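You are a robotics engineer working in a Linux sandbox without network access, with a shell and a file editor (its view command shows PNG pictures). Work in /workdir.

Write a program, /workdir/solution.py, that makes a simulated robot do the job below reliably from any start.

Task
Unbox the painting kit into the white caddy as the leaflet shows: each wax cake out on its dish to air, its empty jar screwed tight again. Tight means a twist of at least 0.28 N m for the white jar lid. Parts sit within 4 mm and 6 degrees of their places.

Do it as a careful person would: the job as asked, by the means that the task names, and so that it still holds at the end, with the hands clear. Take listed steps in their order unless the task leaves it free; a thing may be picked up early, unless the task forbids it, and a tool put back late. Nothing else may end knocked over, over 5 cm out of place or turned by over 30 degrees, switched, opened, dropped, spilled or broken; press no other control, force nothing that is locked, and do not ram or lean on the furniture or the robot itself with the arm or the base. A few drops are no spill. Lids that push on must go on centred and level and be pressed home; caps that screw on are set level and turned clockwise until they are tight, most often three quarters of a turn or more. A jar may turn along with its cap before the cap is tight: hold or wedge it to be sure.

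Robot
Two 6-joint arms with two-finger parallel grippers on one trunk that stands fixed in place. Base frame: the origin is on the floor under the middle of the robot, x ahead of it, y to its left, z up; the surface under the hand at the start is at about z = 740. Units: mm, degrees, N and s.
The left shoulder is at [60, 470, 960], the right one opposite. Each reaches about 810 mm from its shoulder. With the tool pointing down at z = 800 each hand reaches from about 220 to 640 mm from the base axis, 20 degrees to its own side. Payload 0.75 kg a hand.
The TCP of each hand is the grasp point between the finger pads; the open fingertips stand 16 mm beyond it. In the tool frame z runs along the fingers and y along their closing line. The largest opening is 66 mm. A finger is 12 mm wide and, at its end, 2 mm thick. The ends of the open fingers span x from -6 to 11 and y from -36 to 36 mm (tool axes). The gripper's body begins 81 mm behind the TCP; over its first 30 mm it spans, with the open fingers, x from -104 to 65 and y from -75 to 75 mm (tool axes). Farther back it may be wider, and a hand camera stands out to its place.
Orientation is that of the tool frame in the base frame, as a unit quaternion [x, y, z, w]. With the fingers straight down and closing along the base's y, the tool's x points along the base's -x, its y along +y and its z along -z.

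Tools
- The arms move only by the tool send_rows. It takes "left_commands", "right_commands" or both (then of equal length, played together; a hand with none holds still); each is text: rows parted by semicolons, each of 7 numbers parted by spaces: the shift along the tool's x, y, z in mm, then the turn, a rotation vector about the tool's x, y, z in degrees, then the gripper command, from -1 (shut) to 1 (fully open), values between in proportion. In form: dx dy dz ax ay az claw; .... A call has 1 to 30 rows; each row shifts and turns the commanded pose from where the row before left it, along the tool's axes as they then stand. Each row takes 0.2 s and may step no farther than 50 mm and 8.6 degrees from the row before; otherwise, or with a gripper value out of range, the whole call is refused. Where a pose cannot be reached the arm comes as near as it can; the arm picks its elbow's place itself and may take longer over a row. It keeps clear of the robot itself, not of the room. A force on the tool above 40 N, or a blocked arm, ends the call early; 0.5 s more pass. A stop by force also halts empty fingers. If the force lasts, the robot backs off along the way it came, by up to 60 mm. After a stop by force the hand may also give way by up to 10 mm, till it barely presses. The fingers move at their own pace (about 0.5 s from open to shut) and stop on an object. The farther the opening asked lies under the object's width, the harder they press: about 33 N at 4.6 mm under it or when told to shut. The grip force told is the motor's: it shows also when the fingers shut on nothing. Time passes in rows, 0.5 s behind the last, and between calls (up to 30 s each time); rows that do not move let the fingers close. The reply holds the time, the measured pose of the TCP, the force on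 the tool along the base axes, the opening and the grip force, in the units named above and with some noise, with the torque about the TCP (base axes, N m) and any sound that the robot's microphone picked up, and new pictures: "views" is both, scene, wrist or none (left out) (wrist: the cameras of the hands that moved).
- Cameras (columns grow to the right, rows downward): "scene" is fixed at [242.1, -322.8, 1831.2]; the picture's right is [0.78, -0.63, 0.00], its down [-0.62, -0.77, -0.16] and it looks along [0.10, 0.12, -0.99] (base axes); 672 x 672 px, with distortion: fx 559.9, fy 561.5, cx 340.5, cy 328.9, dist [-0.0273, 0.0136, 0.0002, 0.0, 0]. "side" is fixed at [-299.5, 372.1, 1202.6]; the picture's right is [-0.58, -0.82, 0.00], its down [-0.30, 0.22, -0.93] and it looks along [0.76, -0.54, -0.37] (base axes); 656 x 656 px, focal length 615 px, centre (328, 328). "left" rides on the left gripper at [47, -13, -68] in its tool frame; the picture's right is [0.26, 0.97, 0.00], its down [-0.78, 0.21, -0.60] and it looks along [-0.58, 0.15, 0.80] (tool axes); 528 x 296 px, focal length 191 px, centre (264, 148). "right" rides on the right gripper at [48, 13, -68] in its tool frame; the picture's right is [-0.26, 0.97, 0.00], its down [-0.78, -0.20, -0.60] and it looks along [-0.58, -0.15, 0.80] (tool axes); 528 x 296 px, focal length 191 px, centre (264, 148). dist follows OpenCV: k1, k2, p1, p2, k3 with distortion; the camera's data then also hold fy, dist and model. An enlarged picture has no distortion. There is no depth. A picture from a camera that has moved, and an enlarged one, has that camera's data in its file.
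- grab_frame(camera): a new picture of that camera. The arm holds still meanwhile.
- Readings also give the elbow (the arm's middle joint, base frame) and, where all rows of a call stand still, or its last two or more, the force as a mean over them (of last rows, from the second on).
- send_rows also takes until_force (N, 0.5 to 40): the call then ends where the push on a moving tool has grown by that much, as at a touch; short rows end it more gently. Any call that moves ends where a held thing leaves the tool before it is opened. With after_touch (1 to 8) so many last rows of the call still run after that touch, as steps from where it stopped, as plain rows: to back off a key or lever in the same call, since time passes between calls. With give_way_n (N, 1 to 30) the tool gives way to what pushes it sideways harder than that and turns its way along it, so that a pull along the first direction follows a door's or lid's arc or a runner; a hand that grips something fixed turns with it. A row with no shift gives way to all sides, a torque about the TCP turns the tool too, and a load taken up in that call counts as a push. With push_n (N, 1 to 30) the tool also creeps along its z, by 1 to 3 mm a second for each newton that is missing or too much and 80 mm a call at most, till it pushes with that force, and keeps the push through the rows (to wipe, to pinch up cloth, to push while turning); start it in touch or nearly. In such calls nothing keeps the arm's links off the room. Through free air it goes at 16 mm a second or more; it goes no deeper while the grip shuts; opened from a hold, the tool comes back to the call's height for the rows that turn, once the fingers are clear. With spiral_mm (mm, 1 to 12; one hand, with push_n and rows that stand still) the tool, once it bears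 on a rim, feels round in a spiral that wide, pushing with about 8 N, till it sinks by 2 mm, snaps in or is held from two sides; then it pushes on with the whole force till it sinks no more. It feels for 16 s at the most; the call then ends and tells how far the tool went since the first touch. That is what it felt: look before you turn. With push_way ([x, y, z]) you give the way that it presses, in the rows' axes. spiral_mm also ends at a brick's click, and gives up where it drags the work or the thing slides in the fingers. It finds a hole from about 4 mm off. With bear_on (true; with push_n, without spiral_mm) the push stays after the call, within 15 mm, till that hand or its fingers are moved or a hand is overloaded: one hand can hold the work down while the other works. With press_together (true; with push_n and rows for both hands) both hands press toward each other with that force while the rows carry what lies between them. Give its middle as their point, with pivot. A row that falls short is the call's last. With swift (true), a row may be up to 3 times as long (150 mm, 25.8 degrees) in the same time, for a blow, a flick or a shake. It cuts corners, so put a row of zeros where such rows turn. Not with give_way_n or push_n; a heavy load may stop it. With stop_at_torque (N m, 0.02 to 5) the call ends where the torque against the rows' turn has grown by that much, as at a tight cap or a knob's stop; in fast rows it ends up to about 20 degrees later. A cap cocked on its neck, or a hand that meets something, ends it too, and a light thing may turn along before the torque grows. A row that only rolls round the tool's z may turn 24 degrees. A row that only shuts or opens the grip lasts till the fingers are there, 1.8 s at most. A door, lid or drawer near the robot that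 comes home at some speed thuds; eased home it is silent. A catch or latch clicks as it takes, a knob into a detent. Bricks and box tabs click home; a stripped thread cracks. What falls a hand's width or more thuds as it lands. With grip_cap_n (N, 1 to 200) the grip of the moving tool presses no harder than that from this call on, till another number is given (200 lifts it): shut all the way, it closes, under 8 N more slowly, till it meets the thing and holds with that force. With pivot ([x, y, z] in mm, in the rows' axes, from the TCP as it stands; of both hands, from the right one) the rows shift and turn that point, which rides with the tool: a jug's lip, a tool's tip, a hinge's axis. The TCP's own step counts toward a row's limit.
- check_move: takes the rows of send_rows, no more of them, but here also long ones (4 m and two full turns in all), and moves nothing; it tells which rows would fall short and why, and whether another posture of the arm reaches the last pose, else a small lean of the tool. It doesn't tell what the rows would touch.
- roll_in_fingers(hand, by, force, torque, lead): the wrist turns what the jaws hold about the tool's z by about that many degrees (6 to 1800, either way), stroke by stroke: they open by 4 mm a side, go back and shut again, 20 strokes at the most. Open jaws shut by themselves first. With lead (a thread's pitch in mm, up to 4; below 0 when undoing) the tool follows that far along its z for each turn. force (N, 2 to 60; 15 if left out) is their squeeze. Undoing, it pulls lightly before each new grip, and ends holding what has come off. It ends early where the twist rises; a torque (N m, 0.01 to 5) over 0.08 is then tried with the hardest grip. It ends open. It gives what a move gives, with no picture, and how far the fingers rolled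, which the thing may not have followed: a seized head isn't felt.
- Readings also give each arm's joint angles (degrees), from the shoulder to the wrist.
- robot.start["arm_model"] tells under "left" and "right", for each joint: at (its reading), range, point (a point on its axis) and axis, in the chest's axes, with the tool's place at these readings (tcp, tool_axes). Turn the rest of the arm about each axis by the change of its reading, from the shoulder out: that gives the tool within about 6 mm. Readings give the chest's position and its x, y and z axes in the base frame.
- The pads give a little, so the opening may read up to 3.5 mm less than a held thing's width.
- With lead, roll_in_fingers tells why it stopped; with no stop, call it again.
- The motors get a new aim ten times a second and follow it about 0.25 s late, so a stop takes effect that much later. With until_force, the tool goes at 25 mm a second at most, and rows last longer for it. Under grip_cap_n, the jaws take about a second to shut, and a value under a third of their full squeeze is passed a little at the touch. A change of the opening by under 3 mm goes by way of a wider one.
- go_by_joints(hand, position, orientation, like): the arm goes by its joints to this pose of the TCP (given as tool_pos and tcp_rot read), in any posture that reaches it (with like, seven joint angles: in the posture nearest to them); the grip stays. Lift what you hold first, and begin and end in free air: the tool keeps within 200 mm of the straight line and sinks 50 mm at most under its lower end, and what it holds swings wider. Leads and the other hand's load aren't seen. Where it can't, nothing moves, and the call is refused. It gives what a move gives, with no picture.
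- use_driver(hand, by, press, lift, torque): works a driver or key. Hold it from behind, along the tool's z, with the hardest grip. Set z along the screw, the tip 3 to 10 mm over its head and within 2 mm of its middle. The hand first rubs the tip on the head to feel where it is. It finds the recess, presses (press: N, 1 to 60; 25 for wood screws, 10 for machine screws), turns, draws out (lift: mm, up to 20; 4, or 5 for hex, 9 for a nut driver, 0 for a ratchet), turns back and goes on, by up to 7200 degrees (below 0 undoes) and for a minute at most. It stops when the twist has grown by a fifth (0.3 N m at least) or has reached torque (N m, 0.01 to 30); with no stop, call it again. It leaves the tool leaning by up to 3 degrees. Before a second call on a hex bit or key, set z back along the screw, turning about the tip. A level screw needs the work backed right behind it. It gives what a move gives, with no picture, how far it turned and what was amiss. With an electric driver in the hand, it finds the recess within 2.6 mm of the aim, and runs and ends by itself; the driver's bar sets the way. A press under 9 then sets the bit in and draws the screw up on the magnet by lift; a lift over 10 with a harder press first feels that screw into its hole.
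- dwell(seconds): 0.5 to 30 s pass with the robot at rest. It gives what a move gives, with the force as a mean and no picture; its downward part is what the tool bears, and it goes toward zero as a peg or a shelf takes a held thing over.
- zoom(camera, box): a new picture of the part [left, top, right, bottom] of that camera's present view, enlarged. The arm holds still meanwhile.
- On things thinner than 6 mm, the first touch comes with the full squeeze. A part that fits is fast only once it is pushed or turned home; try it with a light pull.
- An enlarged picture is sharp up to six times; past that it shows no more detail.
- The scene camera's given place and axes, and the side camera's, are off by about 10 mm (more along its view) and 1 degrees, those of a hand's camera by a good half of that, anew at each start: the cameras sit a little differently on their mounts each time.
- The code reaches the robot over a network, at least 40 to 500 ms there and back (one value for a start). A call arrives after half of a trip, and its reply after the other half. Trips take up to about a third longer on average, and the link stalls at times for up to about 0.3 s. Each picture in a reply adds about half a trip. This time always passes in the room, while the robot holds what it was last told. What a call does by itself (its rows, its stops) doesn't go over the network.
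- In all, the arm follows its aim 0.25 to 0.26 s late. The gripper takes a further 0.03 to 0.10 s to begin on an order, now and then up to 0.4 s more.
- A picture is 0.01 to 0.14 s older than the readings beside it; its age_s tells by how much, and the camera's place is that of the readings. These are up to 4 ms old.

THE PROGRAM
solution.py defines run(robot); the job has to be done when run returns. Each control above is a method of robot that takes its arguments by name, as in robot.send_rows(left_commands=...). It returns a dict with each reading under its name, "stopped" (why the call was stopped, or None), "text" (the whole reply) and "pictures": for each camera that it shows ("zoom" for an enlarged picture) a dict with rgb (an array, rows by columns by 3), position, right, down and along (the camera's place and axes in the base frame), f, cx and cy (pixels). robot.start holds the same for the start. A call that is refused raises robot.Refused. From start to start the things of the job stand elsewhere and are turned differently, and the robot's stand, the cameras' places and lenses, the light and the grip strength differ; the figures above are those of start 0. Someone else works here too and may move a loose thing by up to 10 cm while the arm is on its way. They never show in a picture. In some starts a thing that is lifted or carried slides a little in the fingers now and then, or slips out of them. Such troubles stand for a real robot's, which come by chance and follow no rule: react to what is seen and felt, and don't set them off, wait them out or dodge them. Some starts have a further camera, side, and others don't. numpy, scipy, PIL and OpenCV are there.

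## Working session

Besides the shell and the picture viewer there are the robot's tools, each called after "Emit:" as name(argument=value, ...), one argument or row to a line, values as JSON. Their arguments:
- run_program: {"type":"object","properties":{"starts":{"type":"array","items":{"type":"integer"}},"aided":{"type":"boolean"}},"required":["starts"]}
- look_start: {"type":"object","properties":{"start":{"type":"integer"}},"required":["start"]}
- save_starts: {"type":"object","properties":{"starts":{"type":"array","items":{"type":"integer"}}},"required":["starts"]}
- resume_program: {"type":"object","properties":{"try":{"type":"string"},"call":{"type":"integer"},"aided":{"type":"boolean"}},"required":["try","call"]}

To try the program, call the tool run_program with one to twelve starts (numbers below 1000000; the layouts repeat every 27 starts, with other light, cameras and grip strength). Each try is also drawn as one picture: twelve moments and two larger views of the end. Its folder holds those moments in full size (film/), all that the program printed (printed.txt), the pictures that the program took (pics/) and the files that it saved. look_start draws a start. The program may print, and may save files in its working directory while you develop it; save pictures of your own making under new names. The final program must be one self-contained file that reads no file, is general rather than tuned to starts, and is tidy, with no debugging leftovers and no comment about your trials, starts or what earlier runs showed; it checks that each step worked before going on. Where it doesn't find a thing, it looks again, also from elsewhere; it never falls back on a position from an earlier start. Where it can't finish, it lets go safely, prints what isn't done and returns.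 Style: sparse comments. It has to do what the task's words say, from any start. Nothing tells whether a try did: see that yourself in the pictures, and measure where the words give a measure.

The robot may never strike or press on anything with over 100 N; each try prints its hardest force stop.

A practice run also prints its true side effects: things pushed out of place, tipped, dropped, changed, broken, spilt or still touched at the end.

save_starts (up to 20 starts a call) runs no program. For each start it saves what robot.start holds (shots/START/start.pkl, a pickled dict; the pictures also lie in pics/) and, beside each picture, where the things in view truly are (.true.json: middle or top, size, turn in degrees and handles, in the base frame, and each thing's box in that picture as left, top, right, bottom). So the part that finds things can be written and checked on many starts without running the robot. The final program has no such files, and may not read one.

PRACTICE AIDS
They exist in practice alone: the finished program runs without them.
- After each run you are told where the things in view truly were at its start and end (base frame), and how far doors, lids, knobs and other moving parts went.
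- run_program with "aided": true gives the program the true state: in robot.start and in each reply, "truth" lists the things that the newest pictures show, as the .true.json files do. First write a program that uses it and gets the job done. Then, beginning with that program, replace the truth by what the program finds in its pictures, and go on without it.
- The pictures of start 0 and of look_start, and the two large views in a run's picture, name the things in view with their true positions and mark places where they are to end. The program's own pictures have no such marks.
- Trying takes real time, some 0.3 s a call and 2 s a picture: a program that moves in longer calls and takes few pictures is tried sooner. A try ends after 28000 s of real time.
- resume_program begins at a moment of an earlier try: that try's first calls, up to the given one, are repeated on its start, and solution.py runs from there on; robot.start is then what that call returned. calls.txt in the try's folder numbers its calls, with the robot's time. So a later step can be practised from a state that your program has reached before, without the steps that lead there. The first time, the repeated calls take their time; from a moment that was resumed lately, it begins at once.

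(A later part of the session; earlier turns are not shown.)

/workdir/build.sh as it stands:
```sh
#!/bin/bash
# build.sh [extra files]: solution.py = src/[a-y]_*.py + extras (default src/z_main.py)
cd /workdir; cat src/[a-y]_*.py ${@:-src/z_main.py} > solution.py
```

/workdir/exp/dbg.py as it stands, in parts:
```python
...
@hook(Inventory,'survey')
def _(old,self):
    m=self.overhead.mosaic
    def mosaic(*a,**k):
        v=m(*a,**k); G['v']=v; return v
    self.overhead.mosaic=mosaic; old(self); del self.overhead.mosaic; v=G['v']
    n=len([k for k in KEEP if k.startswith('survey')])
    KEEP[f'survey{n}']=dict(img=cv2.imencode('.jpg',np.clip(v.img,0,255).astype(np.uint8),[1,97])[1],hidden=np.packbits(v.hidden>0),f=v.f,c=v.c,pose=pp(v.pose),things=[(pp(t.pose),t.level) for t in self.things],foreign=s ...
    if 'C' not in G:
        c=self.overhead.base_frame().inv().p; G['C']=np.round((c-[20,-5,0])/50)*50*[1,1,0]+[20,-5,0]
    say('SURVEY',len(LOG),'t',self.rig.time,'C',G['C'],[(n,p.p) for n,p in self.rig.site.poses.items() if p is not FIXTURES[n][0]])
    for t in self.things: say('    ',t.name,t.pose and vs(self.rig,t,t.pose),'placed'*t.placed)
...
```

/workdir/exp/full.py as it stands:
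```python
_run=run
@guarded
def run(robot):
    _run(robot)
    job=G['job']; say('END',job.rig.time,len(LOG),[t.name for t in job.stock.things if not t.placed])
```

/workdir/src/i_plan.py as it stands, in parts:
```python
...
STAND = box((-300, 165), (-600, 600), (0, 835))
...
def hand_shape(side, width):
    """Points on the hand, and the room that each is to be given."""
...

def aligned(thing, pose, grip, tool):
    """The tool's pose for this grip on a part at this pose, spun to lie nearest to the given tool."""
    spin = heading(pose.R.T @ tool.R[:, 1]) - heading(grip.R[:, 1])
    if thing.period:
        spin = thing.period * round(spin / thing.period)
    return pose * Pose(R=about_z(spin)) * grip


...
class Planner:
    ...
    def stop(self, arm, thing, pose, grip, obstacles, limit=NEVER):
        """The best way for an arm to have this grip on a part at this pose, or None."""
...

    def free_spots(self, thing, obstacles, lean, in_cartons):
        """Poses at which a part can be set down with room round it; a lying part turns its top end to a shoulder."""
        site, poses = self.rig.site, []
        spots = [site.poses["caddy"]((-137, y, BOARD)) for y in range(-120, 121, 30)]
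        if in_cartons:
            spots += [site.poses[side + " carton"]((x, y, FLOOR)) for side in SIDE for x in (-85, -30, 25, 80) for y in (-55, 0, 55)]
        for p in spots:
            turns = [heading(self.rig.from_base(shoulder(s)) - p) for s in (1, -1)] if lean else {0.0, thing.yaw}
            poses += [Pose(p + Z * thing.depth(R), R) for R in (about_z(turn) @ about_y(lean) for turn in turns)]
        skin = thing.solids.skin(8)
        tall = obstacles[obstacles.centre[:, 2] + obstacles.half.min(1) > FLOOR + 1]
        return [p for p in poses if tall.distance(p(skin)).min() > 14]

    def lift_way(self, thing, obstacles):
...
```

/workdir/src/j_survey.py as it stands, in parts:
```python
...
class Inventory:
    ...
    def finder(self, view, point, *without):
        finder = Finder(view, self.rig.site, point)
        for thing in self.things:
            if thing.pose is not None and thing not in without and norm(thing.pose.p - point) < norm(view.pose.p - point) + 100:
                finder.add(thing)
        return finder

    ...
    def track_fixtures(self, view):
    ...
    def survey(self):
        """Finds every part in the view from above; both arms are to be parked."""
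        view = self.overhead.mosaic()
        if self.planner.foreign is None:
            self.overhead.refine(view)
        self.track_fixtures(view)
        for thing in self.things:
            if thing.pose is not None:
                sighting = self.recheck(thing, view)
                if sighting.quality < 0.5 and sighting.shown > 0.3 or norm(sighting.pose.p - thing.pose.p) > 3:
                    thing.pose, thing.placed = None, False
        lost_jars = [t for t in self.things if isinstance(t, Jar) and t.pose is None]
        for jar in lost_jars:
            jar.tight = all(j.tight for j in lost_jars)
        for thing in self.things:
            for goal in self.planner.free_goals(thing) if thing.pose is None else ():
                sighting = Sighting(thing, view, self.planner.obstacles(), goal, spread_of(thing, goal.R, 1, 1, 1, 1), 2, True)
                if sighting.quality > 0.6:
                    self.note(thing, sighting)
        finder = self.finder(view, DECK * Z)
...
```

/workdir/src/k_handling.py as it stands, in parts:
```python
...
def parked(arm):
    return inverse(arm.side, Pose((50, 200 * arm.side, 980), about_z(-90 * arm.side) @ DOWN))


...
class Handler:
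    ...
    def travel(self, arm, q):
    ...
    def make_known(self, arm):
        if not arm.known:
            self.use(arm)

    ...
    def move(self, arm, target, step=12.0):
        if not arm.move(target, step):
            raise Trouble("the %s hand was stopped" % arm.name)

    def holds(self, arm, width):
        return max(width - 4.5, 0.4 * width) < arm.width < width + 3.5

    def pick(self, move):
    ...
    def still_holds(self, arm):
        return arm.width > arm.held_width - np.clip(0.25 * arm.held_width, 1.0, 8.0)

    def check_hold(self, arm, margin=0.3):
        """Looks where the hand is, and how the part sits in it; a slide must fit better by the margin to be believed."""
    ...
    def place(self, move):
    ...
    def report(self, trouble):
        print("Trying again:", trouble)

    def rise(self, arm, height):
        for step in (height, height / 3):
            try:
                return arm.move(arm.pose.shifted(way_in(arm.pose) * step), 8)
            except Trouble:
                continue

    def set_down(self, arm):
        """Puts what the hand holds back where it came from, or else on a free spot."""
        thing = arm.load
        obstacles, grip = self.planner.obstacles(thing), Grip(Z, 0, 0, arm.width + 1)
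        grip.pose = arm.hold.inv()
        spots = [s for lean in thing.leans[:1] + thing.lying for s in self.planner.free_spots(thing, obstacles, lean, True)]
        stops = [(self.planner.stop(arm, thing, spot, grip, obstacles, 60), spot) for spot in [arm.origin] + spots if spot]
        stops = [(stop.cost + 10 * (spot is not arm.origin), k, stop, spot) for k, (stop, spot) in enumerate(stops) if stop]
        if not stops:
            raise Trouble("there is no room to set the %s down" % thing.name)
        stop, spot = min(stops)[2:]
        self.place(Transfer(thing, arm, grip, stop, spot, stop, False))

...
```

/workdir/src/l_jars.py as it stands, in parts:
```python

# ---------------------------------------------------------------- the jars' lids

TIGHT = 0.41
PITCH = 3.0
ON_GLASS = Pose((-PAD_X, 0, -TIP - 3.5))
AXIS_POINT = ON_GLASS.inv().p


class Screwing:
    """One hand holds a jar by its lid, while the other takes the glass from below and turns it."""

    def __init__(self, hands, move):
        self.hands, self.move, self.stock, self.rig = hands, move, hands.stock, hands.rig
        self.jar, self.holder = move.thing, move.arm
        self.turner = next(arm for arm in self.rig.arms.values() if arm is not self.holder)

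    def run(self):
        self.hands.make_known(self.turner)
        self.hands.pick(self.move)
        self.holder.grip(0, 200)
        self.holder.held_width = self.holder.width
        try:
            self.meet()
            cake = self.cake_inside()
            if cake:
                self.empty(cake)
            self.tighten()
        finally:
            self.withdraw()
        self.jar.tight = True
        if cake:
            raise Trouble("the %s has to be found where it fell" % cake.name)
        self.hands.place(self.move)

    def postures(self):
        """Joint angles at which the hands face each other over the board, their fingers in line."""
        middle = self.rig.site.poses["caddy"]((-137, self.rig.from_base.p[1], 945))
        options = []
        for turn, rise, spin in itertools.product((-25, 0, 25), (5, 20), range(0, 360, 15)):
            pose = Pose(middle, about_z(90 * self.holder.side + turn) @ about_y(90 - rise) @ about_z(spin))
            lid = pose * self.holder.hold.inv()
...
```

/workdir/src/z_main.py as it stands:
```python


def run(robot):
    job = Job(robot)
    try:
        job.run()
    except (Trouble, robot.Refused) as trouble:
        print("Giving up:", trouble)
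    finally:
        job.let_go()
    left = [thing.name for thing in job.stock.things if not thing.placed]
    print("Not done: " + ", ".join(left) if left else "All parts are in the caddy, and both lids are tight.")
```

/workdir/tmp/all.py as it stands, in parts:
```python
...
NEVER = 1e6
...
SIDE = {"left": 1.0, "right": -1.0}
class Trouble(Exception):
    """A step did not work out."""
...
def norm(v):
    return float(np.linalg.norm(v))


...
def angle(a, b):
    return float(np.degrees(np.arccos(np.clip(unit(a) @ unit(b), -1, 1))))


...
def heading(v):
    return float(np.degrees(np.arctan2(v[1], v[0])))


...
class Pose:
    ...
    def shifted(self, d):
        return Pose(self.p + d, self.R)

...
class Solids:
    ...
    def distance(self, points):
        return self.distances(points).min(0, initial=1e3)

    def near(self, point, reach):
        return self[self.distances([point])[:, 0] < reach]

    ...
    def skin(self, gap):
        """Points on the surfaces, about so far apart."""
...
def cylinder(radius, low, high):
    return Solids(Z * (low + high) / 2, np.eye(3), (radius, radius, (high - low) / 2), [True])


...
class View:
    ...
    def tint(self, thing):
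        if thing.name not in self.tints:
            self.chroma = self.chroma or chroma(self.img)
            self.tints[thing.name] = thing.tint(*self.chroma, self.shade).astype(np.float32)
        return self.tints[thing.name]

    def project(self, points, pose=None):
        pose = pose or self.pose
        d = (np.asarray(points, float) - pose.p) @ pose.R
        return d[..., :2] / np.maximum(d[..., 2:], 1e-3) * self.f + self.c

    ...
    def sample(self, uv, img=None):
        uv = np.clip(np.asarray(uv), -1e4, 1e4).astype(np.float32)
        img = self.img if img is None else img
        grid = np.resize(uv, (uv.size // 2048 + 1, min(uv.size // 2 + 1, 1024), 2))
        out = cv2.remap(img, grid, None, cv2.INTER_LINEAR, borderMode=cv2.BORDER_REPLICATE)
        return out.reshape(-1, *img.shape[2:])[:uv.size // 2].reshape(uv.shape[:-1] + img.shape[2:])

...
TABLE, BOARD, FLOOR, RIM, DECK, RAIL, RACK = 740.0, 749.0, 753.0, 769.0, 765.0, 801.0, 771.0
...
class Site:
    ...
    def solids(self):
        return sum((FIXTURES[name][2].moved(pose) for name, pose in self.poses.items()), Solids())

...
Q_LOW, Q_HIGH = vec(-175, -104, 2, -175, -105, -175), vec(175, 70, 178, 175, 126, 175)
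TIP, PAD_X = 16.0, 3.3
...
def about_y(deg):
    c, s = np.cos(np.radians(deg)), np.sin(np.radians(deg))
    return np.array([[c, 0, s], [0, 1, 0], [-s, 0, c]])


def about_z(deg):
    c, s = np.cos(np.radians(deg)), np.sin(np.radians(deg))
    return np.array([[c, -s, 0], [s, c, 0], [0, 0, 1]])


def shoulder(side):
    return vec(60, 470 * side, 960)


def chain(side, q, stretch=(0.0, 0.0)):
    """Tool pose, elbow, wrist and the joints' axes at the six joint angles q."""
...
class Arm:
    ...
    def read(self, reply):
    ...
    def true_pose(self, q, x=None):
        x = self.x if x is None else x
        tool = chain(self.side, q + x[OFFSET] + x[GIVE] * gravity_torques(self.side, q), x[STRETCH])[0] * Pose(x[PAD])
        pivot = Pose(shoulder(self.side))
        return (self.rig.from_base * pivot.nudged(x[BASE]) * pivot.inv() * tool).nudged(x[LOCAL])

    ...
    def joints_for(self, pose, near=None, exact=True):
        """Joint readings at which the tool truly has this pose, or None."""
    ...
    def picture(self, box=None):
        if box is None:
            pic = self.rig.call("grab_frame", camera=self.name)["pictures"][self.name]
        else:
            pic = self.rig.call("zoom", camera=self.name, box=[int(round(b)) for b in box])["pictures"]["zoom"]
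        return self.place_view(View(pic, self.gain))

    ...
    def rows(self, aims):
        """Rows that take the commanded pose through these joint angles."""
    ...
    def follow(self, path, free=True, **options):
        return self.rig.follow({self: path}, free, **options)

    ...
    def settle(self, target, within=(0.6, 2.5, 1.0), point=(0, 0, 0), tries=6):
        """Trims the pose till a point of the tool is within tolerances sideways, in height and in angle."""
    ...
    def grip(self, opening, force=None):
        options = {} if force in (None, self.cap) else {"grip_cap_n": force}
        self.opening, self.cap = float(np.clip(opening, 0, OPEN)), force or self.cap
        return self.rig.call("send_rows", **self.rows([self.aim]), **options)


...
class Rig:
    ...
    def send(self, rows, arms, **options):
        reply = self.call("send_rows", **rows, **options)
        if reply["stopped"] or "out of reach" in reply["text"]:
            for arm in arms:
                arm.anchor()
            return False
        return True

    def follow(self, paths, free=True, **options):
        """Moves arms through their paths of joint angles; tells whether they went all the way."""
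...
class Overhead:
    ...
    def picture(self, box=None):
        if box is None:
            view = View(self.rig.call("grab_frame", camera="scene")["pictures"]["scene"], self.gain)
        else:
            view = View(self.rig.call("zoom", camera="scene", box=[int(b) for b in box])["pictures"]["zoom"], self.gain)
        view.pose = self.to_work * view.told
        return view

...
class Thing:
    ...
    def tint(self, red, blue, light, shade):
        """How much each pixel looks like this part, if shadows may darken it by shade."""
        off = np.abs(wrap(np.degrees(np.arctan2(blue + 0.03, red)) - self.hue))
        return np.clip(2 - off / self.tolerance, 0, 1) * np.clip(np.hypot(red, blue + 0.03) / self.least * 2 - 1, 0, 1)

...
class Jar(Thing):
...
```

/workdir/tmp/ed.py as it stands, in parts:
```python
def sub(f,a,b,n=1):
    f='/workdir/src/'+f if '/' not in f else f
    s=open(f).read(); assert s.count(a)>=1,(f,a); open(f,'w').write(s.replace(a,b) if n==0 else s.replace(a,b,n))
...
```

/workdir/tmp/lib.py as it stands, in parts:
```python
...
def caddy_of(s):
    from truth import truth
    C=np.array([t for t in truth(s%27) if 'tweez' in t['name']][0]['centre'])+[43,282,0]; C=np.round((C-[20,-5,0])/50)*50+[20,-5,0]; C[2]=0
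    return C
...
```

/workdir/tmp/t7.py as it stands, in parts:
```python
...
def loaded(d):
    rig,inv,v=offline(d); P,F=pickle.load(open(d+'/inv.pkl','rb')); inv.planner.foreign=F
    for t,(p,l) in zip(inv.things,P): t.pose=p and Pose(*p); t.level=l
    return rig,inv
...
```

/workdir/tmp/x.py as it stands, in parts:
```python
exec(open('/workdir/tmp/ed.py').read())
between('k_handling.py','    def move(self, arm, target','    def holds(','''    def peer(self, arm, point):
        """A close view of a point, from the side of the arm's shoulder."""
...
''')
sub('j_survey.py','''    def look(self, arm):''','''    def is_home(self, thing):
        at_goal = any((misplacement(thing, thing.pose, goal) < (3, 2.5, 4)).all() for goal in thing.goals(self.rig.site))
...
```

View /workdir/start0/pics/000_side.png

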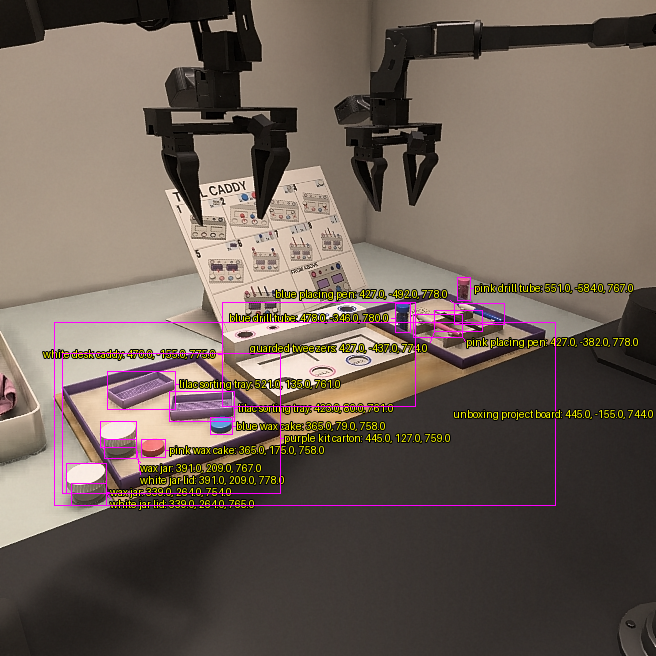

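```bash
cd /workdir; cat src/a_geom.py | sed -n 1,172p; cat tmp/t7.py; cat tmp/ed.py
```

```text
import functools
import itertools

import cv2
import numpy as np
from scipy import ndimage
from scipy.optimize import least_squares
from scipy.spatial.transform import Rotation

X, Y, Z = np.eye(3)
NEVER = 1e6
DOWN = np.diag([-1.0, 1.0, -1.0])
SIDE = {"left": 1.0, "right": -1.0}


class Trouble(Exception):
    """A step did not work out."""


def vec(*a):
    return np.array(a, float)


def norm(v):
    return float(np.linalg.norm(v))


def unit(v):
    v = np.asarray(v, float)
    return v / (np.linalg.norm(v, axis=-1, keepdims=True) + 1e-12)


def rot(v):
    """Rotation matrix of a rotation vector in degrees."""
    return cv2.Rodrigues(np.radians(np.asarray(v, float)))[0]


def rotvec(R):
    return np.degrees(Rotation.from_matrix(R).as_rotvec())


def angle(a, b):
    return float(np.degrees(np.arccos(np.clip(unit(a) @ unit(b), -1, 1))))


def swing(a, b):
    """The least rotation that takes direction a to direction b."""
    axis = np.cross(unit(a), unit(b))
    return rot(unit(axis if norm(axis) > 1e-9 else across(a)[0]) * angle(a, b))


def across(a):
    u = unit(np.cross(a, X if abs(unit(a)[0]) < 0.8 else Y))
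    return u, np.cross(unit(a), u)


def wrap(deg, period=360.0):
    return (deg + period / 2) % period - period / 2


def heading(v):
    return float(np.degrees(np.arctan2(v[1], v[0])))


def flat(deg):
    return vec(np.cos(np.radians(deg)), np.sin(np.radians(deg)), 0)


class Pose:
    def __init__(self, p=(0, 0, 0), R=None):
        self.p = np.array(p, float)
        self.R = np.eye(3) if R is None else np.array(R, float)

    def __mul__(self, other):
        return Pose(self.p + self.R @ other.p, self.R @ other.R)

    def __call__(self, points):
        return np.asarray(points, float) @ self.R.T + self.p

    def inv(self):
        return Pose(-self.R.T @ self.p, self.R.T)

    def shifted(self, d):
        return Pose(self.p + d, self.R)

    def nudged(self, x):
        """Shifted by x[:3] and turned in place by x[3:], both along the outer frame's axes."""
        return Pose(self.p + x[:3], rot(x[3:6]) @ self.R)

    def minus(self, other):
        return np.r_[self.p - other.p, rotvec(self.R @ other.R.T)]

    def toward(self, other, t):
        return self.nudged(other.minus(self) * t)


def planar(x, y, turn):
    return Pose((x, y, 0), rot(Z * turn))


class Solids:
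    """Boxes and cylinders, by centre, axes and half sizes; a cylinder lies along its own z."""

    def __init__(self, centre=(), axes=(), half=(), is_round=()):
        self.centre, self.half = np.reshape(centre, (-1, 3)), np.reshape(half, (-1, 3))
        self.axes, self.is_round = np.reshape(axes, (-1, 3, 3)), np.array(is_round, bool)

    def __add__(self, other):
        return Solids(*(np.concatenate([getattr(s, k) for s in (self, other)]) for k in ("centre", "axes", "half", "is_round")))

    def __getitem__(self, k):
        return Solids(self.centre[k], self.axes[k], self.half[k], self.is_round[k])

    def moved(self, pose):
        return Solids(pose(self.centre), pose.R @ self.axes, self.half, self.is_round)

    def local(self, points):
        return (np.asarray(points, float)[None] - self.centre[:, None]) @ self.axes

    def distances(self, points):
        """Signed distance from each solid to each point."""
        d = np.abs(self.local(points))
        d[self.is_round, :, 0] = np.hypot(d[self.is_round, :, 0], d[self.is_round, :, 1])
        d[self.is_round, :, 1] = -1e3
        d -= self.half[:, None]
        return np.sqrt((np.maximum(d, 0) ** 2).sum(2)) + np.minimum(d.max(2), 0)

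    def distance(self, points):
        return self.distances(points).min(0, initial=1e3)

    def near(self, point, reach):
        return self[self.distances([point])[:, 0] < reach]

    def top(self, points, grow=0.0):
        """The height of the highest upright solid under or over each point."""
        d = np.abs(self.local(points)[..., :2]) - self.half[:, None, :2]
        return np.where((d < grow).all(2), (self.centre[:, 2] + self.half[:, 2])[:, None], 0).max(0)

    def skin(self, gap):
        """Points on the surfaces, about so far apart."""
        parts = []
        for centre, axes, half, is_round in zip(self.centre, self.axes, self.half, self.is_round):
            grid = np.stack(np.meshgrid(*[np.linspace(-1, 1, int(2 * h / gap) + 2) for h in half]), -1).reshape(-1, 3)
            grid = grid[np.abs(grid).max(1) > 0.999]
            if is_round:
                grid[:, :2] = unit(grid[:, :2]) * np.abs(grid[:, :2]).max(1, keepdims=True)
            parts.append(grid * half @ axes.T + centre)
        return np.vstack(parts)

    def hides(self, points, eye, slack=0.7):
        p = self.local(points)
        d = self.local([eye]) - p
        d[np.abs(d) < 1e-9] = 1e-9
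        half = np.maximum(self.half * np.where(self.is_round[:, None], (0.85, 0.85, 1), 1) - slack, 0.1)[:, None]
        a, b = (-half - p) / d, (half - p) / d
        enter, leave = np.minimum(a, b).max(2), np.maximum(a, b).min(2)
        return ((leave > np.maximum(enter, 0)) & (enter < 1)).any(0)


def box(x, y, z):
    spans = np.array([x, y, z], float)
    return Solids(spans.mean(1), np.eye(3), np.abs(spans[:, 1] - spans[:, 0]) / 2, [False])


def cylinder(radius, low, high):
    return Solids(Z * (low + high) / 2, np.eye(3), (radius, radius, (high - low) / 2), [True])


def open_box(hx, hy, wall, low, floor, high):
    x, y = (-hx, hx), (-hy, hy)
    walls = [box((s * hx, s * (hx - wall)), y, (low, high)) + box(x, (s * hy, s * (hy - wall)), (low, high)) for s in (1, -1)]
    return sum(walls, box(x, y, (low, floor)))
__name__='x'; exec(open('/workdir/tmp/t2.py').read()); import time
class Fake:
    def __init__(s,d): s.start=pickle.load(open('shots/0/start.pkl','rb'))
def offline(d):
    rig=Rig(Fake(d)); s=int(d.split('start')[1]); rig.from_base=Pose(-caddy_of(s)); inv=Inventory(rig); v=mosaic_of(d)
    inv.overhead.mosaic=lambda: v; inv.overhead.refine=lambda v:None
    return rig,inv,v
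def err(th,T):
    c=[t for t in T if t.name==th.name]
    if th.pose is None: return 'MISSING'
    if not c: return 'none'
    pose=th.pose; t=min(c,key=lambda t:norm(t.pose.p-pose.p)); tilt=angle(pose.R[:,2],Z)
    return f"d{np.round(pose.p-t.pose.p,1)} tilt {tilt:.0f}/{t.t['tilt']}" if norm(pose.p-t.pose.p)>2 or abs(tilt-t.t['tilt'])>3 else ''
if sys.argv[1]=='survey':
  for d in sys.argv[2:]:
    rig,inv,v=offline(d); T=survey_truth(d); t0=time.time(); inv.survey()
    print(d[-7:],f'{time.time()-t0:.0f}s',*[f'{t.name}: {err(t,T)};' for t in inv.things if err(t,T)],[(n,p.p) for n,p in rig.site.poses.items() if p is not FIXTURES[n][0]])
    pickle.dump(([(t.pose and (t.pose.p,t.pose.R),t.level) for t in inv.things],inv.planner.foreign),open(d+'/inv.pkl','wb'))
    im=u8(cv2.resize(v.img,None,fx=.25,fy=.25,interpolation=cv2.INTER_AREA)); g=np.argwhere((inv.planner.foreign>0)&(inv.planner.foreign<6))*4-FIELD
    for u in (v.project(np.c_[g,np.full(len(g),740)])/4).astype(int): cv2.circle(im,tuple(u.tolist()),1,(255,0,0),-1)
    show(im,'f'+d[-2:])
def loaded(d):
    rig,inv,v=offline(d); P,F=pickle.load(open(d+'/inv.pkl','rb')); inv.planner.foreign=F
    for t,(p,l) in zip(inv.things,P): t.pose=p and Pose(*p); t.level=l
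    return rig,inv
def tilt(T): return f"{angle(T.R[:,2],-Z)*np.sign(T.R[2,0]):.0f}"
if sys.argv[1]=='plan':
  for d in sys.argv[2:]:
    rig,inv=loaded(d); P=inv.planner; t0=time.time(); out=[]
    for th in inv.things:
        for k in range(4):
            if th.pose is None or th.placed: break
            m=P.next_transfer(th)
            if m is None: out.append(th.name+' NONE'); break
            out.append(f"{m.thing.name[0]}{m.thing.noun.split()[-1]}:{m.arm.name[0].upper()}{tilt(m.pick.tool)}/{tilt(m.drop.tool)}{'' if m.final else '>'} {m.pick.cost:.0f}+{m.drop.cost:.0f}")
            m.thing.pose=m.goal; m.thing.placed=m.final; m.thing.level=True
    print(d[-7:],caddy_of(int(d[-2:]))[:2],f'{time.time()-t0:.0f}s',' | '.join(out))
def sub(f,a,b,n=1):
    f='/workdir/src/'+f if '/' not in f else f
    s=open(f).read(); assert s.count(a)>=1,(f,a); open(f,'w').write(s.replace(a,b) if n==0 else s.replace(a,b,n))
def between(f,a,b,new):
    f='/workdir/src/'+f if '/' not in f else f
    s=open(f).read(); i=s.index(a); j=s.index(b,i+1) if b else len(s); open(f,'w').write(s[:i]+new+s[j:])
```

```bash
cd /workdir; cat > /tmp/p.py <<'EOF'
exec(open('/workdir/tmp/ed.py').read())
open('/workdir/src/l_jars.py','w').write('''

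# ---------------------------------------------------------------- the jars' lids

TIGHT = 0.41
PITCH = 3.0
ON_GLASS = Pose((-PAD_X, 0, -TIP - 3.5))
AXIS_POINT = ON_GLASS.inv().p


class Defeat(Exception):
    """The job cannot be finished."""


class Screwing:
    """One hand holds a jar by its lid, while the other takes the glass from below and turns it."""

    def __init__(self, hands, move):
        self.hands, self.move, self.stock, self.rig = hands, move, hands.stock, hands.rig
        self.jar, self.holder = move.thing, move.arm
        self.turner = next(arm for arm in self.rig.arms.values() if arm is not self.holder)

    def run(self):
        self.hands.make_known(self.turner)
        self.hands.pick(self.move)
        self.holder.grip(0, 200)
        self.holder.held_width = self.holder.width
        try:
            cake = self.cake_inside(self.meet())
            if cake:
                self.empty(cake)
            self.tighten()
        finally:
            self.withdraw()
        self.jar.tight = True
        if cake:
            self.hands.set_down(self.holder)
        else:
            self.hands.place(self.move)

    def fits(self, arm, q):
        return q is not None and (q > Q_LOW + 8).all() and (q < Q_HIGH - 8).all() and abs(q[4]) > 18 and clear_of_stand(arm.side, q)

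    def postures(self):
        """Poses and joint angles at which the hands face each other, their fingers in line and the jar's mouth raised."""
        options = []
        for x, y, turn, spin in itertools.product((-137, -60), (0, 70), (-25, 0, 25), range(0, 360, 15)):
            middle = self.rig.site.poses["caddy"]((x, self.rig.from_base.p[1] + y * self.holder.side, 1010))
            pose = Pose(middle, about_z(90 * self.holder.side + turn) @ about_y(62) @ about_z(spin))
            lid = pose * self.holder.hold.inv()
            for flip in (0, 180):
                glass = aligned(self.jar, pose, ON_GLASS, lid * Pose(R=about_z(flip)))
                stops = (self.holder, lid), (self.turner, glass), (self.turner, glass * Pose(-Z * 80))
                qs = [arm.joints_for(tool, exact=False) for arm, tool in stops]
                if all(self.fits(arm, q) for (arm, _), q in zip(stops, qs)):
                    options.append((wrist_strain(qs[0]) + wrist_strain(qs[1]), len(options), lid, glass, qs[:2]))
        if not options:
            raise Trouble("the hands cannot meet at the jar")
        return min(options)[2:]

    def glass(self, back=0.0, like=None):
        """The turning hand's pose on the glass, or so far behind it."""
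        return aligned(self.jar, self.holder.pose * self.holder.hold, Pose(-Z * back) * ON_GLASS, like or self.turner.pose)

    def meet(self):
        """Brings the hands together, and gives a view of the jar from below."""
        hands, holder, turner = self.hands, self.holder, self.turner
        lid, glass, (q_lid, q_glass) = self.postures()
        hands.travel(holder, holder.joints_for(lid, q_lid))
        hands.check_hold(holder, 0.4)
        turner.opening = 56
        hands.travel(turner, turner.joints_for(self.glass(80, glass), q_glass))
        hands.move(turner, self.glass(30, glass))
        return turner.picture()

    def cake_inside(self, view):
        """The missing cake that shows through the glass, if any."""
        uv = view.project((self.holder.pose * self.holder.hold)(np.mgrid[-9:10:3, -9:10:3, -8:-7].reshape(3, -1).T))
        shares = {view.sample(uv, view.tint(t)).mean(): t for t in self.stock.things if isinstance(t, Cake) and t.pose is None}
        return shares[max(shares)] if shares and max(shares) > 0.35 else None

    def take_glass(self, force):
        turner = self.turner
        if turner.opening > 0:
            if norm(self.glass().p - turner.pose.p) > 12:
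                turner.settle(self.glass(22), (1.5, 2.0, 2.0), AXIS_POINT, 3)
                self.hands.move(turner, self.glass(), 5)
            turner.settle(self.glass(), (1.1, 1.2, 1.5), AXIS_POINT, 4)
        turner.grip(0, force)
        if not 34.5 < turner.width < 40.5 or not self.hands.still_holds(self.holder):
            raise Trouble("the second hand missed the jar")

    def twist(self):
        return -self.turner.torque @ self.turner.told.R[:, 2]

    def roll(self, by, step, pitch=0.0, press=0.0, **options):
        """Turns the hand about the jar's axis; tells whether it went all the way."""
        turner, path, q = self.turner, [], self.turner.q
        start = turner.pose * ON_GLASS.inv()
        for turn in np.linspace(0, by, int(abs(by) / step) + 2)[1:]:
            q = turner.joints_for(start * Pose(Z * (press + pitch * turn / 360), about_z(turn)) * ON_GLASS, q)
            path.append(q)
        return turner.follow(path, False, **options)

    def room(self, way):
        """How many degrees the turning hand can still roll this way."""
        return 162 + way * self.turner.side * self.turner.q[5]

    def regrip(self, way, force):
        """Lets go of the glass, rolls back as far as the wrist goes, and takes hold again."""
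        self.turner.grip(48)
        self.roll(-way * self.room(-way), 7.5)
        self.take_glass(force)

    def strain(self):
        """Twists in small steps; tells whether the twist reached its mark before the glass had turned much."""
        turner, first, readings = self.turner, self.turner.q[5], [0.0]
        while abs(turner.q[5] - first) < 14 and len(readings) < 30:
            step = 0.0 if readings[-1] > TIGHT else float(np.clip(8 * (TIGHT - readings[-1]), 0.7, 2.0))
            self.rig.send(turner.rows([turner.aim - np.eye(6)[5] * turner.side * step]), [turner])
            readings.append(self.twist())
            if min(readings[-2:]) > TIGHT - 0.04 and np.mean(readings[-2:]) > TIGHT:
                return turner.width > 34.5
        return False

    def tighten(self):
        for _ in range(9):
            if self.room(1) < 30:
                self.regrip(1, 200)
            else:
                self.take_glass(200)
            if self.strain():
                return
            if self.twist() < 0.2:
                self.turner.grip(0, 12)
                self.roll(self.room(1), 4, PITCH, stop_at_torque=0.15)
            self.turner.grip(48)
        raise Trouble("the lid does not get tight")

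    def gap(self):
        """How far the glass has been drawn from the lid."""
        return -((self.holder.pose * self.holder.hold).inv() * self.turner.pose)(AXIS_POINT)[2]

    def comes_off(self):
        """Pulls lightly at the glass; if the thread holds, the hand goes back."""
        turner, before, pose = self.turner, self.gap(), self.turner.pose
        turner.move(pose * Pose(-Z * 12), 3, free=False)
        if self.gap() > before + 6:
            return True
        turner.move(pose, 3, free=False)
        return False

    def unscrew(self):
        """Takes the glass off the lid; gives both arms' joint angles as they were when it came off."""
        turner = self.turner
        self.roll(self.room(1), 7.5)
        self.take_glass(200)
        for _ in range(5):
            self.roll(-20, 2.0)
            self.roll(-self.room(-1), 7, PITCH)
            if turner.width < 34.5:
                raise Trouble("the jar does not open")
            joints = self.holder.q, turner.q
            if self.comes_off():
                return joints
            self.regrip(-1, 200)
        raise Trouble("the jar does not open")

    def pouring(self, spot, turn, spin, obstacles):
        """The cost and the joint angles of tipping the glass over a spot, as low as the hand allows."""
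        turner, path, heights = self.turner, [self.turner.q], []
        shape = np.vstack([hand_shape(turner.side, 38)[0][::4], ON_GLASS.inv()(cylinder(20, -15, 13).skin(10))])
        way = about_z(heading(spot - self.rig.from_base(shoulder(turner.side))) + turn)
        for pitch in np.linspace(80, 145, 12):
            R = way @ about_y(pitch) @ about_z(spin)
            tool = Pose(spot - R @ (AXIS_POINT + Z * 12), R)
            points = tool(shape)
            height = spot[2] + 9 - points[:, 2].min()
            while obstacles.distance(points + Z * height).min() < 8:
                height += 5
            q = turner.joints_for(tool.shifted(Z * height), path[-1] * (1, 1, 1, 1, 1, bool(heights)), False)
            if not self.fits(turner, q):
                return NEVER, None
            path.append(q)
            heights.append(height)
        if min(turner.true_pose(q).R[2, 2] for q in np.linspace(*path[:2], 9)) < 0.12:
            return NEVER, None
        return np.mean(heights[4:]) / 6 + np.mean([wrist_strain(q) for q in path]), path[1:]

    def way_to_pour(self):
        planner, cake = self.stock.planner, self.stock.things[0]
        obstacles = planner.obstacles(self.jar)
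        spots = planner.free_spots(cake, obstacles, 0, True, 22)
        ways = [self.pouring(s.p - Z * cake.half, turn, spin, obstacles.near(s.p, 300))
                for s in spots for turn in (-50, -25, 25, 50) for spin in (0, 90, -90)]
        cost, path = min(ways, key=lambda w: w[0], default=(NEVER, None))
        if cost == NEVER:
            raise Trouble("there is no room to empty the jar")
        return path

    def pour(self, path):
        self.hands.travel(self.turner, path[0])
        self.turner.follow([q for a, b in zip(path, path[1:]) for q in np.linspace(a, b, 3)[1:]] + path[-1:] * 5, False)

    def empty(self, cake):
        """Opens the jar, tips the cake out at a free spot, and sets the glass back on its lid."""
        hands, holder, turner = self.hands, self.holder, self.turner
        path = self.way_to_pour()
        q_lid, q_glass = self.unscrew()
        axis, self.jar.pose = turner.pose.R[:, 2], None
        try:
            hands.move(turner, turner.pose.shifted(-35 * axis), 6)
            hands.move(holder, holder.pose.shifted(60 * axis))
            hands.travel(holder, parked(holder))
            for _ in range(2):
                if cake.pose is None:
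                    self.pour(path)
                    hands.rise(turner, 70)
                    hands.travel(turner, parked(turner))
                    self.stock.survey()
        except Trouble as trouble:
            hands.report(trouble)
        for shift in np.array([(0, 0), (0, 0), (1.5, 0), (-1.5, 0), (0, 1.5), (0, -1.5)]):
            try:
                return self.close(q_lid, q_glass, shift)
            except Trouble as trouble:
                hands.report(trouble)
        self.abandon()

    def close(self, q_lid, q_glass, shift):
        """Sets the glass on its lid, and turns it till the thread holds."""
        hands, holder, turner = self.hands, self.holder, self.turner
        if norm(holder.q - q_lid) > 10:
            hands.travel(holder, q_lid)
        holder.settle(holder.true_pose(q_lid), (0.8, 1.5, 1.0), holder.hold.p)
        seat = holder.pose * holder.true_pose(q_lid).inv() * turner.true_pose(q_glass) * Pose((*shift, 0))
        if norm(turner.q[:5] - q_glass[:5]) > 15:
            hands.travel(turner, turner.joints_for(seat * Pose(-Z * 70), q_glass))
        hands.move(turner, seat * Pose(-Z * 12), 6)
        turner.settle(seat * Pose(-Z * 12), (0.7, 0.7, 1.0), AXIS_POINT)
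        turner.move(seat * Pose(Z * 3), 2, free=False)
        self.roll(self.room(1), 5, PITCH, 4.0, stop_at_torque=0.25)
        if self.comes_off():
            self.roll(-self.room(-1), 7.5)
            raise Trouble("the lid's thread did not catch")

    def abandon(self):
        """Lays the glass down, and leaves the other hand to do the same with the lid."""
        hands, holder, turner = self.hands, self.holder, self.turner
        holder.hold = holder.hold * Pose(Z * 19)
        hands.move(turner, turner.pose * Pose(-Z * 35), 6)
        hands.travel(holder, parked(holder))
        self.pour(self.way_to_pour())
        turner.grip(56)
        raise Defeat("the jar cannot be closed again")

    def withdraw(self):
        turner = self.turner
        if norm(turner.q - parked(turner)) > 10:
            turner.grip(56)
            self.hands.move(turner, turner.pose * Pose(-Z * 75))
            self.hands.travel(turner, parked(turner))


def wrist_strain(q):
    return norm(q[3:] / (60, 70, 110)) ** 2
''')
sub('i_plan.py','''def aligned(thing''','''def clear_of_stand(side, q):
    return STAND.distance([chain(side, q)[2]])[0] > 60


def aligned(thing''')
sub('i_plan.py','def free_spots(self, thing, obstacles, lean, in_cartons):','def free_spots(self, thing, obstacles, lean, in_cartons, room=14):')
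sub('i_plan.py','''        skin = thing.solids.skin(8)
        tall = obstacles[obstacles.centre[:, 2] + obstacles.half.min(1) > FLOOR + 1]
        return [p for p in poses if tall.distance(p(skin)).min() > 14]
''','''        return [p for p in poses if self.room_round(thing, p, obstacles) > room]

    def room_round(self, thing, pose, obstacles):
        tall = obstacles[obstacles.centre[:, 2] + obstacles.half.min(1) > FLOOR + 1]
        return tall.distance(pose(thing.solids.skin(8))).min()
''')
sub('k_handling.py','''        stops = [(self.planner.stop(arm, thing, spot, grip, obstacles, 60), spot) for spot in [arm.origin] + spots if spot]
''','''        if arm.origin and self.planner.room_round(thing, arm.origin, obstacles) > 8:
            spots.append(arm.origin)
        stops = [(self.planner.stop(arm, thing, spot, grip, obstacles, 60), spot) for spot in spots]
''')
sub('j_survey.py','''        self.track_fixtures(view)
        for thing in self.things:
            if thing.pose is not None:''','''        self.track_fixtures(view)
        things = [t for t in self.things if all(t is not arm.load for arm in self.rig.arms.values())]
        for thing in things:
            if thing.pose is not None:''')
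sub('j_survey.py','lost_jars = [t for t in self.things if','lost_jars = [t for t in things if')
sub('j_survey.py','''        for thing in self.things:
            for goal in self.planner.free_goals''','''        for thing in things:
            for goal in self.planner.free_goals''')
sub('j_survey.py','''            for thing in self.things:
                if isinstance(thing, kind)''','''            for thing in things:
                if isinstance(thing, kind)''')
sub('z_main.py','except (Trouble, robot.Refused)','except (Trouble, Defeat, robot.Refused)')
sub('/workdir/exp/dbg.py','''def _(old,self):
    r=old(self); uv=self.view''','''def _(old,self,view):
    self.view=view; r=old(self,view); uv=self.view''')
EOF
python3 /tmp/p.py; cat > tmp/t11.py <<'EOF'
import sys; sys.argv=['x','none']; exec(open('/workdir/tmp/t7.py').read())
class H: pass
for d in ('runs/012_start29','runs/012_start31','runs/012_start34','runs/012_start36'):
    rig,inv=loaded(d); h=H(); h.stock,h.rig=inv,rig
    print(d,caddy_of(int(d[-2:])))
    for name in SIDE:
        out=[]
        for g in Jar.grips:
            if g.tilt>60: continue
            m=H(); m.thing=inv.things[2]; m.arm=rig.arms[name]; m.arm.hold=g.pose.inv(); s=Screwing(h,m)
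            try:
                lid,glass,qs=s.postures(); out.append(f"{angle(g.pose.R[:,2],-Z)*np.sign(g.pose.R[0,2]):.0f}:{qs[0][3:].round().astype(int)}{qs[1][3:].round().astype(int)}")
                if g.tilt==12: keep=s,qs
            except Trouble: out.append('NONE%d'%g.tilt)
        print(name,*out[::2],[o for o in out if 'NONE' in o])
        s,qs=keep; s.turner.q=qs[1]; t0=time.time()
        try:
            P=s.way_to_pour(); print('  pour',f'{time.time()-t0:.0f}s',qs[1].round(),P[0].round(),P[-1].round(),[s.turner.true_pose(q)(AXIS_POINT+Z*12).round() for q in (P[0],P[5],P[-1])])
        except Trouble as t: print('  ',t)
EOF
python3 tmp/t11.py 2>&1 | cut -c1-330
```

```text
runs/012_start29 [420. -55.   0.]
left 0:[65 76 29][ -5 -81 -42] 12:[61 37 48][-35 -84 -19] -24:[ 30  38 -86][-36 -84  -4] 32:[39 45 52][ -5 -81 -42] 40:[26 39 65][ -5 -81 -42] 46:[27 21 54][ -5 -81 -57] -52:[ -1  36 -87][ -5 -81 -42] -58:[-14  38 -74][ -5 -81 -42] []
  pour 6s [ 49.  45.  93. -35. -84. -19.] [ 45.  50. 123. -43. -95.   5.] [  55.   28.  113. -114.  -20.   87.] [array([-137.,   30.,  849.]), array([-137.,   30.,  783.]), array([-137.,   30.,  770.])]
right 0:[65 76 29][ -5 -81 -42] 12:[61 37 48][-35 -84 -19] -24:[ 30  38 -86][-36 -84  -4] 32:[39 45 52][ -5 -81 -42] 40:[26 39 65][ -5 -81 -42] 46:[27 21 54][ -5 -81 -57] -52:[ -1  36 -87][ -5 -81 -42] -58:[-14  38 -74][ -5 -81 -42] []
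  pour 6s [ 49.  45.  93. -35. -84. -19.] [ 52.  50. 109. -39. -84.  13.] [  60.   38.   94. -134.  -25.  110.] [array([-137.,   -0.,  864.]), array([-137.,   -0.,  783.]), array([-137.,    0.,  770.])]
runs/012_start31 [ 470. -105.    0.]
left 0:[63 81 32][-10 -77 -37] 12:[59 41 48][-39 -81 -13] -24:[ 32  43 -90][-39 -81   2] 32:[20 20 75][-39 -81 -28] 40:[28 44 61][-10 -77 -37] 46:[34 25 44][-10 -77 -53] -52:[  5  38 -96][-10 -77 -37] -58:[ -8  38 -83][-10 -77 -37] []
  pour 2s [ 45.  49.  83. -39. -81. -13.] [ 39.  51. 121. -42. -94.   6.] [  49.   29.  111. -116.  -20.   90.] [array([-137.,   60.,  844.]), array([-137.,   60.,  783.]), array([-137.,   60.,  770.])]
right 0:[63 81 32][-10 -77 -37] 12:[59 41 48][-39 -81 -13] -24:[ 32  43 -90][-39 -81   2] 32:[20 20 75][-39 -81 -28] 40:[28 44 61][-10 -77 -37] 46:[34 25 44][-10 -77 -53] -52:[  5  38 -96][-10 -77 -37] -58:[ -8  38 -83][-10 -77 -37] []
  pour 2s [ 45.  49.  83. -39. -81. -13.] [ 57.  49. 116.  41. -89. -10.] [  48.   33.  103.  127.  -23. -101.] [array([ -0., 227., 858.]), array([  0., 227., 787.]), array([  0., 227., 774.])]
runs/012_start34 [470. -55.   0.]
left 0:[63 81 32][-10 -77 -37] 12:[59 41 48][-39 -81 -13] -24:[ 32  43 -90][-39 -81   2] 32:[20 20 75][-39 -81 -28] 40:[28 44 61][-10 -77 -37] 46:[34 25 44][-10 -77 -53] -52:[  5  38 -96][-10 -77 -37] -58:[ -8  38 -83][-10 -77 -37] []
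  pour 4s [ 45.  49.  83. -39. -81. -13.] [ 38.  50. 123. -43. -95.   5.] [  48.   28.  113. -114.  -20.   87.] [array([-137.,    0.,  849.]), array([-137.,   -0.,  783.]), array([-137.,   -0.,  770.])]
right 0:[63 81 32][-10 -77 -37] 12:[59 41 48][-39 -81 -13] -24:[ 32  43 -90][-39 -81   2] 32:[20 20 75][-39 -81 -28] 40:[28 44 61][-10 -77 -37] 46:[34 25 44][-10 -77 -53] -52:[  5  38 -96][-10 -77 -37] -58:[ -8  38 -83][-10 -77 -37] []
  pour 2s [ 45.  49.  83. -39. -81. -13.] [ 46.  52. 109. -40. -85.  12.] [  54.   37.   95. -133.  -24.  108.] [array([-137.,   30.,  849.]), array([-137.,   30.,  783.]), array([-137.,   30.,  770.])]
runs/012_start36 [420. -55.   0.]
left 0:[65 76 29][ -5 -81 -42] 12:[61 37 48][-35 -84 -19] -24:[ 30  38 -86][-36 -84  -4] 32:[39 45 52][ -5 -81 -42] 40:[26 39 65][ -5 -81 -42] 46:[27 21 54][ -5 -81 -57] -52:[ -1  36 -87][ -5 -81 -42] -58:[-14  38 -74][ -5 -81 -42] []
  pour 7s [ 49.  45.  93. -35. -84. -19.] [ 45.  50. 123. -43. -95.   5.] [  55.   28.  113. -114.  -20.   87.] [array([-137.,   30.,  849.]), array([-137.,   30.,  783.]), array([-137.,   30.,  770.])]
right 0:[65 76 29][ -5 -81 -42] 12:[61 37 48][-35 -84 -19] -24:[ 30  38 -86][-36 -84  -4] 32:[39 45 52][ -5 -81 -42] 40:[26 39 65][ -5 -81 -42] 46:[27 21 54][ -5 -81 -57] -52:[ -1  36 -87][ -5 -81 -42] -58:[-14  38 -74][ -5 -81 -42] []
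  pour 7s [ 49.  45.  93. -35. -84. -19.] [ 52.  49. 109. -39. -83.  14.] [  60.   38.   94. -134.  -25.  110.] [array([-137.,    0.,  869.]), array([-137.,   -0.,  783.]), array([-137.,    0.,  770.])]
```

```bash
cd /workdir; ./build.sh src/z_main.py exp/dbg.py exp/full.py
```

```text
(no output)
```

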